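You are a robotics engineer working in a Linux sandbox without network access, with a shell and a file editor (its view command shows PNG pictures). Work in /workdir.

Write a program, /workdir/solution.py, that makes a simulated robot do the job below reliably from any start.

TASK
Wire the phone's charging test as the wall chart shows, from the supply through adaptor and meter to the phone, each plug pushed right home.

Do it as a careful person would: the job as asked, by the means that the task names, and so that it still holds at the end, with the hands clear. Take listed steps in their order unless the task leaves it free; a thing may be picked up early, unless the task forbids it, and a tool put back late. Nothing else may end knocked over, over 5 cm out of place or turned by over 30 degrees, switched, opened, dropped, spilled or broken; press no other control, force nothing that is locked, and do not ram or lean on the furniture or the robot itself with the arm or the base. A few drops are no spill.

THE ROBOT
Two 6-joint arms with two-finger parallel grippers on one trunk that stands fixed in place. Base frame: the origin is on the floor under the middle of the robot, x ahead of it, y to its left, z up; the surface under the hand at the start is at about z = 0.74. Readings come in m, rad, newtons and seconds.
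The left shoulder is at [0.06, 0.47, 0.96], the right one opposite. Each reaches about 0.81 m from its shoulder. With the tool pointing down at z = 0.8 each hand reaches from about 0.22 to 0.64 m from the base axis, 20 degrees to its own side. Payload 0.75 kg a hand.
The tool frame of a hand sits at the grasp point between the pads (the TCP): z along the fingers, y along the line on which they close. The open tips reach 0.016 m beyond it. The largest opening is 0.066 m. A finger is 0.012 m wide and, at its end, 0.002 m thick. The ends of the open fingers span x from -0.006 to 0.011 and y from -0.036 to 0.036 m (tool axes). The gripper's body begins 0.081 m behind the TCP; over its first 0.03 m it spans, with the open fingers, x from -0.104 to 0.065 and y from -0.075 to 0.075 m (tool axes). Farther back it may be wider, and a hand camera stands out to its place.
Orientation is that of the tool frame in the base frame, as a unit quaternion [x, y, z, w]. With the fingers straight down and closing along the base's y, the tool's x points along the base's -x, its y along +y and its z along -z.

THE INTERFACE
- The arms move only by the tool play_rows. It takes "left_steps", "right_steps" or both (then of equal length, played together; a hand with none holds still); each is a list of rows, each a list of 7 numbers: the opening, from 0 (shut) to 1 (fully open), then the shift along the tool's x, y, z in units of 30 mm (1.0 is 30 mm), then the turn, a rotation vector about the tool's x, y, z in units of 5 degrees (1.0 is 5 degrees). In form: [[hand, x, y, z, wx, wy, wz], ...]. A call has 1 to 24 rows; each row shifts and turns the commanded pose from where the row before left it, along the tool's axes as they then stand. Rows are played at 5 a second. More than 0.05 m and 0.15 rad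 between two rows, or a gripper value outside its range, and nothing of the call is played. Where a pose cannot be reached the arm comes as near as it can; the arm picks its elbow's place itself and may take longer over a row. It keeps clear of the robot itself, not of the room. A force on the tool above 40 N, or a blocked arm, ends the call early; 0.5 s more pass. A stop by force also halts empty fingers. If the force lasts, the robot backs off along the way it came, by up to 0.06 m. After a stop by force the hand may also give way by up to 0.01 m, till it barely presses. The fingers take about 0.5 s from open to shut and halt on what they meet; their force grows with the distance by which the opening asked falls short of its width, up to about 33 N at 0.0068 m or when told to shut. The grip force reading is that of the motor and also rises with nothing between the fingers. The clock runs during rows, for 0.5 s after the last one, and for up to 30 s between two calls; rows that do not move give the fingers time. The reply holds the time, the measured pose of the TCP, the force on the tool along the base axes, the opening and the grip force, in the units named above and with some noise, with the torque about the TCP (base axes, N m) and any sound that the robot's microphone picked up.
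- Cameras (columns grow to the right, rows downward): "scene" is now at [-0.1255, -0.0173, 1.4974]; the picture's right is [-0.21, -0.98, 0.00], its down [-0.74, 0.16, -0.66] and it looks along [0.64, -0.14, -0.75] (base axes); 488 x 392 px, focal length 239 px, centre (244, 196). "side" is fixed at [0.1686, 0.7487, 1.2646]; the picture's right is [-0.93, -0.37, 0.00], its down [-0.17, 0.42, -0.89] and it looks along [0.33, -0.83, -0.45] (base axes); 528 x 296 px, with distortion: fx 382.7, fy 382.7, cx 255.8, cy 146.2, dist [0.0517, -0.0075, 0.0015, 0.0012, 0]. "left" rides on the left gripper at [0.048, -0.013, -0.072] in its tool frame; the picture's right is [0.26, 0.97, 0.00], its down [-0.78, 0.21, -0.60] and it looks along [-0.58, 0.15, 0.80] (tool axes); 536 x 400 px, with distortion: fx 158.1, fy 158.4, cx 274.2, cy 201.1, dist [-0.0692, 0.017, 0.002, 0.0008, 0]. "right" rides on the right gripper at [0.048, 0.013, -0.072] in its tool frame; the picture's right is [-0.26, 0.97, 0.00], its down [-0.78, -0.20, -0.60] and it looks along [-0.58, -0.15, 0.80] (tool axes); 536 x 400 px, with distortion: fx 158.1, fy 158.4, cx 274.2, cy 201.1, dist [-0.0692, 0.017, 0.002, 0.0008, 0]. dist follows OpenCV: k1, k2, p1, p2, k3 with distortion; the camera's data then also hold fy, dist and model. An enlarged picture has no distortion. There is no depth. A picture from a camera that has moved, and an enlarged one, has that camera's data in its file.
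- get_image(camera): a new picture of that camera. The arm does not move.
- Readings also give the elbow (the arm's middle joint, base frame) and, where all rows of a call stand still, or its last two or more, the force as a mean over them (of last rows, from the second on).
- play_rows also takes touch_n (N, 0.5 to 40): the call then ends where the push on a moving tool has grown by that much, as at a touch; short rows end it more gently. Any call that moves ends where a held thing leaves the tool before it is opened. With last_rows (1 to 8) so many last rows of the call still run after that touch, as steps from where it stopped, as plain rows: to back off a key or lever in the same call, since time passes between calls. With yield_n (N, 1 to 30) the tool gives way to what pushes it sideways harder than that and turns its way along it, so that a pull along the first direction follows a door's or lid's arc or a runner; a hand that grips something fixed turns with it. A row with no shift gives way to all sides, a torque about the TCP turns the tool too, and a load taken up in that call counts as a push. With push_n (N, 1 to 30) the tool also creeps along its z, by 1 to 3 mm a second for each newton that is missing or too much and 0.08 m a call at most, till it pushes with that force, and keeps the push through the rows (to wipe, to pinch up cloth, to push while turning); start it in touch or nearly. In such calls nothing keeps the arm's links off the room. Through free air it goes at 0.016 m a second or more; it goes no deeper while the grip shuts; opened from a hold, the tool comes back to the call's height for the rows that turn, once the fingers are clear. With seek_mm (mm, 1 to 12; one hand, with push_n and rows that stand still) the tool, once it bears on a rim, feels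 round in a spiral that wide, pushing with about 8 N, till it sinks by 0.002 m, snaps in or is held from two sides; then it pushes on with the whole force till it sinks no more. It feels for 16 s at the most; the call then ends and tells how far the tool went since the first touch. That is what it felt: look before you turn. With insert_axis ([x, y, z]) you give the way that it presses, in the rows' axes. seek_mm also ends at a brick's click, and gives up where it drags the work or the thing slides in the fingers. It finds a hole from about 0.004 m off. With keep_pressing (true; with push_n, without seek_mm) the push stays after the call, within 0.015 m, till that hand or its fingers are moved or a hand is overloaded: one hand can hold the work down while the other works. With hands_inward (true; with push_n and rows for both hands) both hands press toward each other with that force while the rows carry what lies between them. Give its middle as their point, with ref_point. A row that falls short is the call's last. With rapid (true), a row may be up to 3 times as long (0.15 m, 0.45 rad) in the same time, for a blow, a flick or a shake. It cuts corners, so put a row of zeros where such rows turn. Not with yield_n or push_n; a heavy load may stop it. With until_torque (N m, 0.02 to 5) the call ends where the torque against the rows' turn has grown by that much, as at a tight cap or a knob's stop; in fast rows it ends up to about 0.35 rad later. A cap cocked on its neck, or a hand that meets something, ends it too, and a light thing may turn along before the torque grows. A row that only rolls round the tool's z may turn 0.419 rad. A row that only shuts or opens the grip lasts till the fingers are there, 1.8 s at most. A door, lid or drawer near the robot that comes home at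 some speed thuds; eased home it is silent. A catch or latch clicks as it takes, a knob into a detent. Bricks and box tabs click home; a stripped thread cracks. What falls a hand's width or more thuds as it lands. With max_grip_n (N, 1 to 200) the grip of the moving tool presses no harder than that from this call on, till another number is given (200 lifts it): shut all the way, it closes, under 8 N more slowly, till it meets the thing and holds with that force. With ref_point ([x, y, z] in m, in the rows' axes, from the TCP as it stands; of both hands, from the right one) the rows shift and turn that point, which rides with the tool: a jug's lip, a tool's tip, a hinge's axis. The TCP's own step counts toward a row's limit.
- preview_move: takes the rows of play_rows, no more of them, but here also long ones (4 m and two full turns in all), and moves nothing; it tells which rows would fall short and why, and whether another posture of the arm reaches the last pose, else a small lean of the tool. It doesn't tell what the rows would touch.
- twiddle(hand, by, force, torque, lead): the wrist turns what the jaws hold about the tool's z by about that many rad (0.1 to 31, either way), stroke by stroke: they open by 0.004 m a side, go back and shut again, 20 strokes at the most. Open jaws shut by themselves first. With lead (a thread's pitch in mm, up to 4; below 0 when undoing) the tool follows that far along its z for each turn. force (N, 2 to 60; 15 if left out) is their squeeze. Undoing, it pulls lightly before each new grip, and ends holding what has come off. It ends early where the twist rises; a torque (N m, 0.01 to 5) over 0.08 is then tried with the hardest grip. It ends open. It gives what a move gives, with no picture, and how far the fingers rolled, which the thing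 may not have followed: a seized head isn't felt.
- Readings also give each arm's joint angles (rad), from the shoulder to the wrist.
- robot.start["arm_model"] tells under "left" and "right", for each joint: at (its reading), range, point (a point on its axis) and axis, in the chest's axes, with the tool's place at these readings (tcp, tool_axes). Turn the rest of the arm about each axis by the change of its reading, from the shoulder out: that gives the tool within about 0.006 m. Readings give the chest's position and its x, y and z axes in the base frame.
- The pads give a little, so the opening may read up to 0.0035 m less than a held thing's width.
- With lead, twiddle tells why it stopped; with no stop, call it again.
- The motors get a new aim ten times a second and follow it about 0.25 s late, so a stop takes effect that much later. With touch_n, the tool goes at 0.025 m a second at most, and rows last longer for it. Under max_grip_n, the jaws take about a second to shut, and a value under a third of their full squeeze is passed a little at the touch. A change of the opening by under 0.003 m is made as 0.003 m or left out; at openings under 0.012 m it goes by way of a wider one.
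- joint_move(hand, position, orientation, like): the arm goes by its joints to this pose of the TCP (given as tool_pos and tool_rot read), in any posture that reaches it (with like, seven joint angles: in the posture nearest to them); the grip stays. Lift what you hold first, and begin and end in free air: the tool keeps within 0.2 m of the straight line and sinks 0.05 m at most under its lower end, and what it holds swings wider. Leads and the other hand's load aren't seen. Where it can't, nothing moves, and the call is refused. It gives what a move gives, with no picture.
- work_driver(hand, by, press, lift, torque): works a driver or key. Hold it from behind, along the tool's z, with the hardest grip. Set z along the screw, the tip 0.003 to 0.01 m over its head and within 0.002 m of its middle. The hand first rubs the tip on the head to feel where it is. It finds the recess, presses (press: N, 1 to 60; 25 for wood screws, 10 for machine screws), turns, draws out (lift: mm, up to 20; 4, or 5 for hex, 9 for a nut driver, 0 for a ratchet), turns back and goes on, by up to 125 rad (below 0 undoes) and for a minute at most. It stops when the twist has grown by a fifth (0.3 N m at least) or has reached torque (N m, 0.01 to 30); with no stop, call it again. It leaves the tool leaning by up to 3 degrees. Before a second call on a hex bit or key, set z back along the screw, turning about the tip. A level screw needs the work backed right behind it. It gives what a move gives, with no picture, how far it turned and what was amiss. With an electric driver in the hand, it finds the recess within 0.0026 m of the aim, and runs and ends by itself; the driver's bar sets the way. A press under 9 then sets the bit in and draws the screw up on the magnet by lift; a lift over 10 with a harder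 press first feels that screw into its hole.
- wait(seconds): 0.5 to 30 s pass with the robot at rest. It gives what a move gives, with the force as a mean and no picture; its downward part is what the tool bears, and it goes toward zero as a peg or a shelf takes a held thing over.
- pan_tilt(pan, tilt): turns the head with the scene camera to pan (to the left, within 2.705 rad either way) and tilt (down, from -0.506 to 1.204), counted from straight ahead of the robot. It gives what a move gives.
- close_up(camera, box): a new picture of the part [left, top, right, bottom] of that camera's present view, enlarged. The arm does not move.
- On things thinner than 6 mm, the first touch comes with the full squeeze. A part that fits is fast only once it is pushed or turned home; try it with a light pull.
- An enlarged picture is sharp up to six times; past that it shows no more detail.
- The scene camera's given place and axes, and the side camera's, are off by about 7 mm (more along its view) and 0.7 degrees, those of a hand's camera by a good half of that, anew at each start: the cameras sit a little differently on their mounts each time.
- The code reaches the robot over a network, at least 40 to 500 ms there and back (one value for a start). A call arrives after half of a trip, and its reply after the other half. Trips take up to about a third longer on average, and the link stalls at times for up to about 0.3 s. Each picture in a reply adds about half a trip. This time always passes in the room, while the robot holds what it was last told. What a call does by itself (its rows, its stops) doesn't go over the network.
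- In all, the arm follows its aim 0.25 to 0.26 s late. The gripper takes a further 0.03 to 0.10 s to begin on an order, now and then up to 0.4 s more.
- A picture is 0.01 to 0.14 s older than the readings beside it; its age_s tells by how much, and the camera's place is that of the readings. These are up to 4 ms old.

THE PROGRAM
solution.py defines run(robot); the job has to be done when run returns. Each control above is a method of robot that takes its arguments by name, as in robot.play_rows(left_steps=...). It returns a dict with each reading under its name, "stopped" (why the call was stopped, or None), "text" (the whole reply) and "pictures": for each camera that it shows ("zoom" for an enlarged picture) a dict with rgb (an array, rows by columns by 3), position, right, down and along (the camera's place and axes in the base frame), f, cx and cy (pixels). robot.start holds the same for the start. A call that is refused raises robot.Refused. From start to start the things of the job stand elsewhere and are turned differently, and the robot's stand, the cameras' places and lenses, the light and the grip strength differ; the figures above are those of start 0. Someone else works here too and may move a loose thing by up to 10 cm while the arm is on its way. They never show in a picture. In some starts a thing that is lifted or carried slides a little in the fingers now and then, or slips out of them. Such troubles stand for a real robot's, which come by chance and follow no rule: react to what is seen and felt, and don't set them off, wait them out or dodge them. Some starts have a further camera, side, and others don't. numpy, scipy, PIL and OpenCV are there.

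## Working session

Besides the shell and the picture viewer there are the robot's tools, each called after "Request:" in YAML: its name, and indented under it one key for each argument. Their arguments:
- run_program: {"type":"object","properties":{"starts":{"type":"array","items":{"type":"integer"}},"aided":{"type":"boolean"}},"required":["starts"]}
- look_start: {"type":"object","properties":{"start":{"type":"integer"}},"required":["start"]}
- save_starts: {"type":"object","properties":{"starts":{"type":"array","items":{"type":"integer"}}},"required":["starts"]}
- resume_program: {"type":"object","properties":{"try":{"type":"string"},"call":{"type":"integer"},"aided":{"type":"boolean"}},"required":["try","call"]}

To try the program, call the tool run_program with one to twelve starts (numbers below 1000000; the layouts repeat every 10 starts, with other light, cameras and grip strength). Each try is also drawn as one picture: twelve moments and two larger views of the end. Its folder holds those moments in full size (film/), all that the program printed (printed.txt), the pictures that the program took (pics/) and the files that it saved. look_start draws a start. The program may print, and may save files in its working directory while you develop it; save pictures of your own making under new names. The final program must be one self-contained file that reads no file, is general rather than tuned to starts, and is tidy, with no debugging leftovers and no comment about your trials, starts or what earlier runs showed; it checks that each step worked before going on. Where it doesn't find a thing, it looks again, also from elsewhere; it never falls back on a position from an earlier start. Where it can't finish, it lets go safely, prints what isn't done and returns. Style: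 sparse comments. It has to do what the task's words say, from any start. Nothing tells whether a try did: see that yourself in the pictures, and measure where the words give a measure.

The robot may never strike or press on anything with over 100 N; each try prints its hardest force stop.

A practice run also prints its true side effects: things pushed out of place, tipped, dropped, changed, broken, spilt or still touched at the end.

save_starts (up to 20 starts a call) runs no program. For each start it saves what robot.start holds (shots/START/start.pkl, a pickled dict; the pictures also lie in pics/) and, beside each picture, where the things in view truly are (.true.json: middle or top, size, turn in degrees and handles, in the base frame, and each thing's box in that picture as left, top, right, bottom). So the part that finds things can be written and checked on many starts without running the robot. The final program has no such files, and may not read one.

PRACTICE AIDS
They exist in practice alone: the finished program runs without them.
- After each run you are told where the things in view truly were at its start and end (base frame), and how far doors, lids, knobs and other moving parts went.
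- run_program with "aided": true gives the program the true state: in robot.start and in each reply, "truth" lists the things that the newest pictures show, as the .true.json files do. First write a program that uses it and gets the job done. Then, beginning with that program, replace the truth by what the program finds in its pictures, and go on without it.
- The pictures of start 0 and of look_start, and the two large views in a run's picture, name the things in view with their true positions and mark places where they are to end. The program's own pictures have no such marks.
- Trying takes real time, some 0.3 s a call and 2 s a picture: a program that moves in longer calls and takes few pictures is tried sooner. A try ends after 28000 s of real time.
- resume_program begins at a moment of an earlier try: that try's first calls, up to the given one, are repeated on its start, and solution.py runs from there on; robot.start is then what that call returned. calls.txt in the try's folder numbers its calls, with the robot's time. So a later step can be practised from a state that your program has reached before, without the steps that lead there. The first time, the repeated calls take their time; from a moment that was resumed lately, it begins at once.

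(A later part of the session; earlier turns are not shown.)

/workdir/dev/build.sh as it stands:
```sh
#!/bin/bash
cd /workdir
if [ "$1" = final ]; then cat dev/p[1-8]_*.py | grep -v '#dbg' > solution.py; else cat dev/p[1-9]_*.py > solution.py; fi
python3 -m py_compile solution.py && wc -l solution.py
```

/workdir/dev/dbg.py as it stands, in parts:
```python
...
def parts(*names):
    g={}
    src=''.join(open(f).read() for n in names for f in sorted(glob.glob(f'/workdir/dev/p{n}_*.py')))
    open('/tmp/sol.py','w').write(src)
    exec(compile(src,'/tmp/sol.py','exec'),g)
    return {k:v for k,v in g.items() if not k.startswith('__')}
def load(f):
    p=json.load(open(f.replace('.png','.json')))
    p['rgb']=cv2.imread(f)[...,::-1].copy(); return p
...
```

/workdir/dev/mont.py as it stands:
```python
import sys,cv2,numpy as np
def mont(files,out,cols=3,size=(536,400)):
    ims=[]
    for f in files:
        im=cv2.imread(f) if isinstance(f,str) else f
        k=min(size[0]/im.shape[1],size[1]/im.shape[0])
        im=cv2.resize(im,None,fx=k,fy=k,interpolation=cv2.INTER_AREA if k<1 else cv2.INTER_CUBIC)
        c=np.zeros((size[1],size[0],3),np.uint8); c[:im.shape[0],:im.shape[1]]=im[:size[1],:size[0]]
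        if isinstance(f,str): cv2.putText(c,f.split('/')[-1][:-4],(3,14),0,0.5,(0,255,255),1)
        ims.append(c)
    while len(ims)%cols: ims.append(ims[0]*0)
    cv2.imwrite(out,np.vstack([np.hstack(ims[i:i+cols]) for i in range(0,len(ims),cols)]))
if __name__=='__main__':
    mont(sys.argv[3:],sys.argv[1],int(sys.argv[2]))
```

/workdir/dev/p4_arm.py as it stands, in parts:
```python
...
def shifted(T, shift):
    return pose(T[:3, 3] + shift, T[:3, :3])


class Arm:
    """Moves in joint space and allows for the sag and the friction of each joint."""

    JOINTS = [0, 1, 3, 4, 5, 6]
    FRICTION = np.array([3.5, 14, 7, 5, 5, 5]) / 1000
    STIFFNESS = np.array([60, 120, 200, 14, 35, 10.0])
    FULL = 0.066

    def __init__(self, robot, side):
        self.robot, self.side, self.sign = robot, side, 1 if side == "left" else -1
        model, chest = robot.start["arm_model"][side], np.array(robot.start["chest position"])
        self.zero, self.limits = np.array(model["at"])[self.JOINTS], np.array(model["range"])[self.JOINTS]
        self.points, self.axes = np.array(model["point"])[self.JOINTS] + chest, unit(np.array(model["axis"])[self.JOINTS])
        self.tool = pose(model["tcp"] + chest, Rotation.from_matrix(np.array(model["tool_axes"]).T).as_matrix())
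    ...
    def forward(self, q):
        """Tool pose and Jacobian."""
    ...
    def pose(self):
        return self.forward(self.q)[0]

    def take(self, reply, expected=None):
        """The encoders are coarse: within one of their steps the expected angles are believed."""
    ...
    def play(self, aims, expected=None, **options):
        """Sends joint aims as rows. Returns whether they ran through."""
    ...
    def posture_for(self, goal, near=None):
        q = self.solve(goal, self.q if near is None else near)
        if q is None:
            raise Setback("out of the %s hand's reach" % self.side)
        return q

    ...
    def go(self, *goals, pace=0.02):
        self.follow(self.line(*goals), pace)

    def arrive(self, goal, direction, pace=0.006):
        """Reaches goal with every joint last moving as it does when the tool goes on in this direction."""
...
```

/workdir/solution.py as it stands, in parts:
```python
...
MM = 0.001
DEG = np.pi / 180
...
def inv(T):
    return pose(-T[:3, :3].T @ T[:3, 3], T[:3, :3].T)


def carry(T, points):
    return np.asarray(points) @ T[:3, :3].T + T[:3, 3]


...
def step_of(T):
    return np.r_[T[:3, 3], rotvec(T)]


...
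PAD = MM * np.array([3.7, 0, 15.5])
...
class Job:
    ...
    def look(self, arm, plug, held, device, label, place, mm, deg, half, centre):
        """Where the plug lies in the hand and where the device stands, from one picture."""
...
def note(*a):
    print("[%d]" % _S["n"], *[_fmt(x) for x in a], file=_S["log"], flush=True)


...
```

```bash
cd /workdir; cat > dev/t4.py <<'E'
from dbg import *
g=parts(1,2,3,4,5); g['note']=g['sketch']=lambda *a:None; globals().update(g)
st=pickle.load(open('shots/11/start.pkl','rb'))
class R: start=st
arms={s:Arm(R,s) for s in ('left','right')}
M=pickle.load(open(sys.argv[1]+'/moves.pkl','rb'))
for side,lo,hi in (('left',33,111),('left',137,157),('right',183,212),('right',234,315)):
    arm=arms[side]; D=[];T=[]
    for m in M:
        if m['side']==side and lo<=m['n']<=hi and not m['stopped']:
            J=arm.forward(m['q'])[1]
            D.append(m['aim']-m['q']); T.append(-J.T@np.r_[m['wrist_force'],m['wrist_torque']])
    D=np.array(D);T=np.array(T)
    print(side,lo,len(D),'q',m['q'])
    for j in range(6):
        k,c=np.polyfit(T[:,j],D[:,j],1)
        print('  j',j,'K %.1f'%(1/k),'offset %.1f mrad'%(c*1000),'resid %.1f mrad'%(1000*np.std(D[:,j]-k*T[:,j]-c)),'tau range',np.percentile(T[:,j],[0,25,50,75,100]).round(2))
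print()
for m in M:
    if 196<=m['n']<=211 or 244<m['n']<258 or 100<=m['n']<=110:
        arm=arms[m['side']]; J=arm.forward(m['q'])[1]
        print(m['n'],((m['aim']-m['q'])*1000).round(1),(-J.T@np.r_[m['wrist_force'],m['wrist_torque']]).round(2),m['way'],((m['tool_pos']-arm.forward(m['q'])[0][:3,3])*1000).round(1))
E
python3 dev/t4.py runs/013_start11
```

```text
left 33 40 q [-0.387 -0.508  1.909 -1.019  0.656  1.487]
  j 0 K 85.6 offset -9.3 mrad resid 6.7 mrad tau range [-3.88  0.13  0.47  0.77  1.26]
  j 1 K 229.3 offset -6.3 mrad resid 5.0 mrad tau range [-3.71 -0.3   0.18  0.48  1.93]
  j 2 K 296.9 offset -10.4 mrad resid 3.1 mrad tau range [-10.38  -2.71  -2.45  -1.88   0.39]
  j 3 K 48.2 offset 12.4 mrad resid 6.9 mrad tau range [-2.32 -0.39 -0.34 -0.28 -0.01]
  j 4 K 366.5 offset -0.1 mrad resid 3.1 mrad tau range [-2.21 -1.4  -1.25 -0.98  0.46]
  j 5 K 59.6 offset -10.9 mrad resid 8.2 mrad tau range [-0.11  0.    0.04  0.07  0.11]
left 137 11 q [-0.387 -0.508  1.909 -1.019  0.656  1.487]
  j 0 K 87.6 offset -21.5 mrad resid 3.7 mrad tau range [-8.35 -0.59  1.21  1.43  1.64]
  j 1 K 209.0 offset -5.9 mrad resid 2.0 mrad tau range [-4.02 -1.14 -0.06  0.41  0.66]
  j 2 K 391.5 offset -13.6 mrad resid 3.6 mrad tau range [-7.59 -4.79 -2.93 -2.69 -2.32]
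  j 3 K 48.9 offset 8.5 mrad resid 2.0 mrad tau range [-3.47 -1.36 -0.49 -0.42 -0.25]
  j 4 K -1165.5 offset 6.0 mrad resid 3.8 mrad tau range [1.48 2.25 2.3  2.75 3.34]
  j 5 K 175.4 offset -5.9 mrad resid 5.0 mrad tau range [-0.34 -0.1   0.01  0.07  0.09]
right 183 16 q [-0.387 -0.508  1.909 -1.019  0.656  1.487]
  j 0 K 1906.7 offset -4.7 mrad resid 2.9 mrad tau range [0.44 0.82 1.   1.24 1.8 ]
  j 1 K -363.2 offset -4.3 mrad resid 1.7 mrad tau range [-0.36 -0.17  0.13  0.28  0.71]
  j 2 K 371.9 offset -13.9 mrad resid 3.5 mrad tau range [-3.45 -3.09 -2.97 -2.46 -1.42]
  j 3 K 79.6 offset 5.4 mrad resid 4.3 mrad tau range [-0.57 -0.52 -0.49 -0.42 -0.25]
  j 4 K 3346.0 offset 5.3 mrad resid 3.3 mrad tau range [-2.2  -1.8  -1.69 -1.58 -0.95]
  j 5 K -22.6 offset -4.1 mrad resid 4.1 mrad tau range [-0.08  0.03  0.05  0.07  0.09]
right 234 42 q [-0.387 -0.508  1.909 -1.019  0.656  1.487]
  j 0 K -492.4 offset -1.4 mrad resid 2.3 mrad tau range [-0.85  0.22  0.46  0.59  1.35]
  j 1 K 161.1 offset -12.9 mrad resid 3.8 mrad tau range [-1.71  0.24  0.54  0.8   2.2 ]
  j 2 K 236.4 offset -2.7 mrad resid 2.9 mrad tau range [-2.97 -2.32 -2.01 -1.57  1.79]
  j 3 K -74.6 offset -1.5 mrad resid 7.6 mrad tau range [-0.5  -0.39 -0.33 -0.27  0.26]
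  j 4 K 314.2 offset 1.0 mrad resid 2.5 mrad tau range [-1.27 -1.09 -0.97 -0.88  0.58]
  j 5 K -17.7 offset -4.0 mrad resid 7.9 mrad tau range [-0.07  0.01  0.04  0.06  0.1 ]

100 [ -3.8  -5.9 -19.5  10.7   1.9 -16.3] [ 1.07  0.14 -2.78 -0.35 -1.53  0.06] [-1.  1. -1.  1. -1. -1.] [0.3 0.3 0. ]
102 [ -6.8   0.7 -27.4   9.7   0.6 -32.2] [-0.14  1.93 -4.03 -0.66 -1.73  0.03] [-1.  1. -1.  1. -1. -1.] [-0.2 -0.2 -0.2]
104 [-10.4   0.2 -28.5   6.8  -2.3 -25.2] [-0.13  1.43 -3.77 -0.57 -2.    0.02] [-1.  1. -1.  1. -1. -1.] [-0.1 -0.1 -0.1]
106 [-28.1 -11.9 -25.6 -13.   -2.   -3.2] [-1.02 -2.42 -5.33 -1.02 -1.25  0.02] [-1.  1. -1.  1. -1. -1.] [ 0.   0.2 -0.5]
108 [-44.3 -18.6 -34.7 -28.4  -4.1  -2.1] [-2.04 -3.41 -7.81 -1.65 -1.95 -0.06] [-1.  1. -1.  1. -1. -1.] [ 0.2 -0.9  0.5]
110 [-67.3 -17.5 -47.8 -37.   -6.  -14.7] [ -3.88  -3.71 -10.38  -2.32  -2.21  -0.11] [-1.  1. -1.  1. -1. -1.] [ 0.2  0.2 -0.1]
196 [ -8.9  -6.7 -19.3  -6.2  -0.1  -5.5] [ 0.99  0.14 -3.18 -0.52 -1.87  0.08] [-1.  1. -1.  1.  1. -1.] [-0.   0.8  0.7]
198 [  0.8  -3.  -24.2  -1.3  11.4  -4.5] [ 1.19 -0.25 -2.91 -0.42 -1.69  0.09] [-1.  1. -1.  1.  1. -1.] [-0.   0.5  0.7]
200 [ -3.7  -8.2 -14.4  -7.    1.4  -0.1] [ 1.8  -0.25 -3.02 -0.44 -1.81  0.03] [-1.  1. -1.  1.  1. -1.] [-0.2  0.2  0.4]
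202 [ -1.9  -4.9 -23.2   4.7   8.   -8.4] [ 0.83  0.27 -2.49 -0.52 -1.43 -0.03] [-1.  1. -1.  1.  1. -1.] [-0.3  0.8  0. ]
204 [ -7.3  -4.6 -20.   -3.2   0.7   1.7] [ 1.5   0.15 -3.45 -0.57 -2.2   0.03] [-1.  1. -1.  1.  1. -1.] [-0.1  0.2 -0.1]
206 [ -5.4  -4.9 -22.2   0.    3.4 -11.1] [ 0.54 -0.18 -3.13 -0.57 -1.6   0.08] [-1.  1. -1.  1.  1. -1.] [0.1 0.1 0.5]
208 [ -5.1  -5.5 -17.9  -2.4   5.1  -4.9] [ 0.71  0.12 -2.27 -0.41 -1.29  0.01] [-1.  1. -1.  1.  1. -1.] [-0.1 -0.4 -0.5]
210 [ -9.   -2.5 -29.8   5.9   9.  -15.4] [ 0.8   0.19 -2.91 -0.47 -1.73  0.07] [-1.  1. -1.  1.  1. -1.] [0.7 0.1 0.8]
245 [ -2.4  -4.8 -15.8   8.9  -0.4 -11.4] [ 0.41  0.33 -2.41 -0.41 -0.97  0.05] [-1.  1. -1.  1. -1. -1.] [ 0.   0.1 -0.4]
247 [ -5.5  -6.4 -16.7  11.8  -4.8 -17.6] [ 0.02  0.69 -1.74 -0.28 -0.8   0.06] [-1.  1. -1.  1. -1. -1.] [ 0.4  0.3 -0.3]
249 [ -3.9  -3.6 -16.5   8.8  -1.8 -11.4] [ 0.52  0.5  -2.18 -0.35 -1.05  0.06] [-1.  1. -1.  1. -1. -1.] [-0.  -0.2 -0.6]
251 [ -4.   -8.2 -13.9  12.4  -2.7 -20.2] [ 0.92  0.24 -2.56 -0.5  -1.18  0.  ] [-1.  1. -1.  1. -1. -1.] [ 0.3 -0.4 -0.1]
253 [ -2.8 -10.5 -13.9   9.3  -4.3 -17.6] [ 0.85  0.08 -2.65 -0.42 -1.16  0.08] [-1.  1. -1.  1. -1. -1.] [0.3 1.  0.8]
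255 [ -4.3  -9.5 -11.2   8.3  -6.9 -12.4] [ 0.56  0.77 -1.73 -0.3  -1.    0.03] [-1.  1. -1.  1. -1. -1.] [-0.  -0.   0.2]
257 [ -3.5  -8.3 -12.4   1.8  -2.3  -7.7] [ 0.29  0.87 -1.82 -0.35 -0.96 -0.01] [-1.  1. -1.  1. -1. -1.] [ 0.4 -0.2  0.3]
```

```bash
cd /workdir; sed -i 's/STIFFNESS = np.array(\[60, 120, 200, 14, 35, 10.0\])/STIFFNESS = np.array([80, 240, 280, 45, 70, 30.0])/' dev/p4_arm.py
cat > dev/x2.py <<'E'


def experiment(self, arm, plug, held, device, label, place):
    st = dict(held=held, place=place)
    axis = (place @ pose(device.sockets[label]))[:3, 0]
    def tool(gap, y=0, z=0):
        return st["place"] @ pose(device.sockets[label]) @ pose((-plug.pin - gap, y, z)) @ inv(st["held"])
    def measure(mm=1.2):
        st["held"], st["place"] = self.look(arm, plug, st["held"], device, label, st["place"], mm, 0.3, 0.55, carry(arm.pose, PAD + 0.01 * X))
        return step_of(inv(st["place"] @ pose(device.sockets[label])) @ arm.pose @ st["held"] @ pose(plug.pin * X))
    def aim(depth, y, z, F):
        T = tool(-depth, y, z)
        q = arm.posture_for(T)
        lever = carry(T, st["held"][:3, 3]) - T[:3, 3]
        return q + lag + arm.forward(q)[1].T @ np.r_[F * axis, np.cross(lever, F * axis)] / arm.STIFFNESS
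    for k in range(4):
        for name in ("straight", "slide", "seek", "zigzag"):
            y0 = -1.2 * MM if name == "slide" else 0
            for attempt in range(3):
                arm.arrive(tool(0.002, y0), axis)
                off = measure()
                if np.abs(off[1:3] - (y0, 0)).max() < 0.9 * MM:
                    break
            lag = arm.sag + arm.way * arm.FRICTION
            a0 = arm.aim
            if name == "straight":
                a1 = aim(0.0025, 0, 0, 0)
                arm.play([a0 + (a1 - a0) * s / 6 for s in range(1, 7)])
            elif name == "slide":
                a1, a2 = aim(0, y0, 0, 0), aim(0.0035, 0.5 * MM, 0, 2)
                arm.play([a0 + (a1 - a0) * s / 3 for s in range(1, 4)] + [a1 + (a2 - a1) * s / 10 for s in range(1, 11)])
            elif name == "zigzag":
                a1 = aim(0.0005, 0, 0, 0)
                path = [(0, 0), (-2, 0), (-4, 0), (-2, 0), (0, 0), (2, 0), (4, 0), (3, 2), (1, 3), (-1, 3), (-3, 3), (-4, 1), (-4, -1), (-3, -3), (-1, -3), (1, -3), (3, -3), (3, -1), (1, 0), (0, 0)]
                arm.play([a0 + (a1 - a0) * s / 3 for s in range(1, 4)] + [aim(0.001, y * MM, z * MM, 5) for y, z in path])
            else:
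                a1 = aim(0.0005, 0, 0, 0)
                arm.play([a0 + (a1 - a0) * s / 3 for s in range(1, 4)])
                r = arm.robot.play_rows(**{arm.side + "_steps": [[0.0] * 7] * 3}, push_n=6, seek_mm=3, insert_axis=(arm.command[:3, :3].T @ axis).tolist())
                arm.take(r)
                arm.command = arm.forward(arm.q + lag)[0]; arm.aim = arm.q + lag
            end = measure(2)
            note("TRY", name, attempt, off[:3] / MM, "->", end[:3] / MM, end[3:] / DEG, arm.force)
            arm.go(arm.pose @ st["held"] @ pose(-0.012 * X) @ inv(st["held"]), pace=0.004)
            measure(2)
    arm.go(tool(0.05), shifted(tool(0.05), -0.035 * Z))


WIRING = [WIRING[k] for k in (4, 5)]
E
dev/build.sh; cat dev/x2.py >> solution.py
```

```text
1126 solution.py
```

Request:
run_program:
  starts: [11]

```text
start 11: the program crashed; ended at 266 s after 185 calls; force stops 3, the hardest at 40 N; side effects: none; picture: runs/014_start11/film.png
truly, at the start (base frame, m): black lead middle [0.273, 0.124, 0.743]; black test plug middle [0.392, 0.148, 0.745], turned -98.0 degrees; black test plug middle [0.381, 0.069, 0.745], turned -98.0 degrees; red lead middle [0.361, -0.029, 0.743]; red test plug middle [0.464, 0.036, 0.745], turned -76.0 degrees; red test plug middle [0.483, -0.041, 0.745], turned -76.0 degrees; white lead middle [0.325, -0.245, 0.742]; white wide plug middle [0.424, -0.179, 0.744], turned -76.0 degrees; white narrow plug middle [0.443, -0.257, 0.744], turned -76.0 degrees; green lead middle [0.322, -0.383, 0.742]; green wide plug middle [0.43, -0.335, 0.744], turned -85.0 degrees; green narrow plug middle [0.436, -0.414, 0.744], turned -85.0 degrees
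truly, at the end (base frame, m): black lead middle [0.273, 0.124, 0.743]; black test plug middle [0.392, 0.148, 0.745], turned -98.0 degrees; black test plug middle [0.381, 0.069, 0.745], turned -98.0 degrees; red lead middle [0.361, -0.029, 0.743]; red test plug middle [0.464, 0.036, 0.745], turned -76.0 degrees; red test plug middle [0.483, -0.041, 0.745], turned -77.0 degrees; white lead middle [0.377, -0.134, 0.742]; white wide plug middle [0.507, -0.075, 0.744], turned -84.0 degrees; white narrow plug middle [0.446, -0.255, 0.744], turned -129.0 degrees; green lead middle [0.322, -0.383, 0.742]; green wide plug middle [0.43, -0.335, 0.744], turned -85.0 degrees; green narrow plug middle [0.436, -0.414, 0.744], turned -85.0 degrees; pink polishing cloth middle [0.34, 0.456, 0.758], its own corners [[0.343, 0.375, 0.741], [0.279, 0.469, 0.741], [0.308, 0.567, 0.752], [0.385, 0.403, 0.741]], 38% lying open
out of the right hand's reach
Traceback (most recent call last):
  File "solution.py", line 1052, in connect
    held = self.pick(arm, colour, plug, lying, held, first)
  File "solution.py", line 945, in pick
    arm.jump(np.r_[arm.rest[:3], hover[3:]])
    ~~~~~~~~^^^^^^^^^^^^^^^^^^^^^^^^^^^^^^^^
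  File "solution.py", line 597, in jump
    self.take(self.robot.joint_move(hand=self.side, position=self.command[:3, 3].tolist(),
              ~~~~~~~~~~~~~~~~~~~~~^^^^^^^^^^^^^^^^^^^^^^^^^^^^^^^^^^^^^^^^^^^^^^^^^^^^^^^
  File "solution.py", line 1119, in call
    r = getattr(self._r, name)(**kw)
Refused: it found no way there; nothing moved

During handling of the above exception, another exception occurred:

Traceback (most recent call last):
  File "solution.py", line 1070, in run
    job.connect(*step)
    ~~~~~~~~~~~^^^^^^^
  File "solution.py", line 1056, in connect
    self.let_go(arm)
    ~~~~~~~~~~~^^^^^
  File "solution.py", line 1041, in let_go
    arm.grip(arm.gap + 0.012)
    ~~~~~~~~^^^^^^^^^^^^^^^^^
  File "solution.py", line 694, in grip
    self.play([self.aim] * 4, self.q)
    ~~~~~~~~~^^^^^^^^^^^^^^^^^^^^^^^^
  File "solution.py", line 617, in play
    reply = self.robot.play_rows(**{self.side + "_steps": rows}, **options)
  File "solution.py", line 1119, in call
    r = getattr(self._r, name)(**kw)
Refused: row 1 steps farther than a row can; nothing moved
```

```bash
cd /workdir; grep -E '=====|TRY|TEXT' runs/014_start11/log.txt | cut -c1-250
```

```text
[16] ===== white wide adaptor OUT
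[45] TRY straight 0 [-2.79 0.00 -0.48] -> [0.385 0.452 0.175] [-0.293 0.447 0.091] [-8.2 -8.1 4.4]
[53] TRY slide 1 [-2.08 -0.62 -0.03] -> [1.87 0.68 0.05] [-0.18 -2.59 -0.23] [-12.8 -13.2 4.7]
[63] TEXT (the right tool went since the first touch: [0.0054, -0.0005, 0.0026] stopped in row 3 (right hand): it sank and bears again, or is held from two sides; the commanded pose is now the measured one)
[64] TRY seek 2 [-1.50 0.72 -0.84] -> [4.4 0.5 0.0] [-1.0 5.3 -0.7] [-0.300 -0.100 0.800]
[72] TRY zigzag 1 [-2.02 -0.17 -0.46] -> [2.66 0.34 0.09] [-0.30 -2.94 0.11] [-6.1 0.9 1.4]
[80] TRY straight 1 [-1.29 0.83 -0.39] -> [0.32 1.13 0.35] [0.066 -0.187 -0.076] [-8.0 -11.6 4.1]
[90] TRY slide 2 [-1.95 -1.88 0.15] -> [1.74 0.66 0.18] [-0.140 -0.692 -0.026] [-12.9 -11.7 6.8]
[98] TEXT (the right tool went since the first touch: [0.0015, -0.0001, -0.0017] stopped in row 3 (right hand): the force on the tool passed its limit at 40 N (the readings are from after the stop); the commanded pose is now the measured one)
[99] TRY seek 1 [-2.58 0.89 0.18] -> [1.78 0.64 0.19] [-1.3 -4.1 -0.2] [-1.20 -0.40 2.50]
[109] TRY zigzag 2 [-2.14 -0.38 0.18] -> [3.01 0.35 0.32] [-0.25 -1.16 -0.27] [-5.6 -1.1 3.1]
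[117] TRY straight 1 [-1.32 -0.33 -0.67] -> [0.31 1.39 0.35] [-0.271 -0.224 -0.006] [-9.8 -11.9 2.6]
[127] TRY slide 2 [-2.13 -1.93 -0.83] -> [0.95 0.94 0.41] [-0.200 0.404 0.085] [-16.1 -14.5 4.8]
[135] TEXT (the right tool went since the first touch: [0.0043, -0.0007, -0.0059] stopped in row 3 (right hand): the force on the tool passed its limit at 40 N (the readings are from after the stop); the commanded pose is now the measured one)
[136] TRY seek 1 [-2.11 -0.39 0.24] -> [3.9 0.3 -6.9] [-2.67 2.95 0.41] [-2.20 -1.70 -0.50]
[146] TRY zigzag 2 [-2.74 -0.18 -0.36] -> [4.2 -0.5 -3.8] [-0.102 -0.176 0.067] [-1.70 3.30 -2.00]
[154] TRY straight 1 [-0.707 0.245 -0.352] -> [2.53 0.97 0.79] [0.005 -0.039 0.144] [-3.20 -1.20 2.00]
[162] TRY slide 1 [-1.32 -1.31 0.12] -> [2.69 0.01 -0.67] [0.188 0.556 -0.195] [-13.0 -12.0 3.6]
[170] TEXT (the right tool went since the first touch: [0.0049, 0.003, 0.0051] stopped in row 3 (right hand): the force on the tool passed its limit at 40 N (the readings are from after the stop); the commanded pose is now the measured one)
[171] TRY seek 1 [-2.15 0.16 0.33] -> [6.0 8.7 1.4] [-1.2 5.5 5.2] [-4.1 -3.9 0.2]
[180] ===== white narrow meter IN
```

```bash
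cd /workdir; tail -5 runs/014_start11/log.txt | cut -c1-200; python3 - <<'E'
import pickle,numpy as np
st=pickle.load(open('shots/11/start.pkl','rb'))
print(st['arm_model']['right']['range'])
M=pickle.load(open('runs/014_start11/moves.pkl','rb'))
for m in M[-3:]: print(m['n'],m['q'],m['tool_pos'])
E
```

```text
[180] ===== white narrow meter IN
[181] rough ((1.25 [0.448 -0.267]) (1.22 [0.509 -0.084]) (0.7 [0.303 -0.126]) (0.68 [0.315 -0.099]))
[182] #157 spot (0.932 130) 1.26 (0.69 0.93) narrow [0.445 -0.266 0.744] -39.4
[183] #158 spot (0.926 133) 1.25 (0.93 0.58) wide [0.508 -0.082 0.744] 4.98
[183] plan right 40 [0.83 0.68 1.81 -1.08 0.90 2.22] [0.72 0.65 1.68 -1.16 0.50 1.57]
[[-3.05433, 3.05433], [-1.81514, 1.22173], [0.0, 0.0], [0.03491, 3.10669], [-3.05433, 3.05433], [-1.8326, 2.19911], [-3.05433, 3.05433]]
176 [ 0.754  1.103  0.623 -0.07   1.367  0.639] [ 0.5073 -0.0681  0.7971]
178 [ 0.738  1.157  0.517 -0.035  1.452  0.625] [ 0.5085 -0.0712  0.7954]
180 [ 0.738  1.161  0.501 -0.033  1.464  0.621] [ 0.5089 -0.0708  0.798 ]
```

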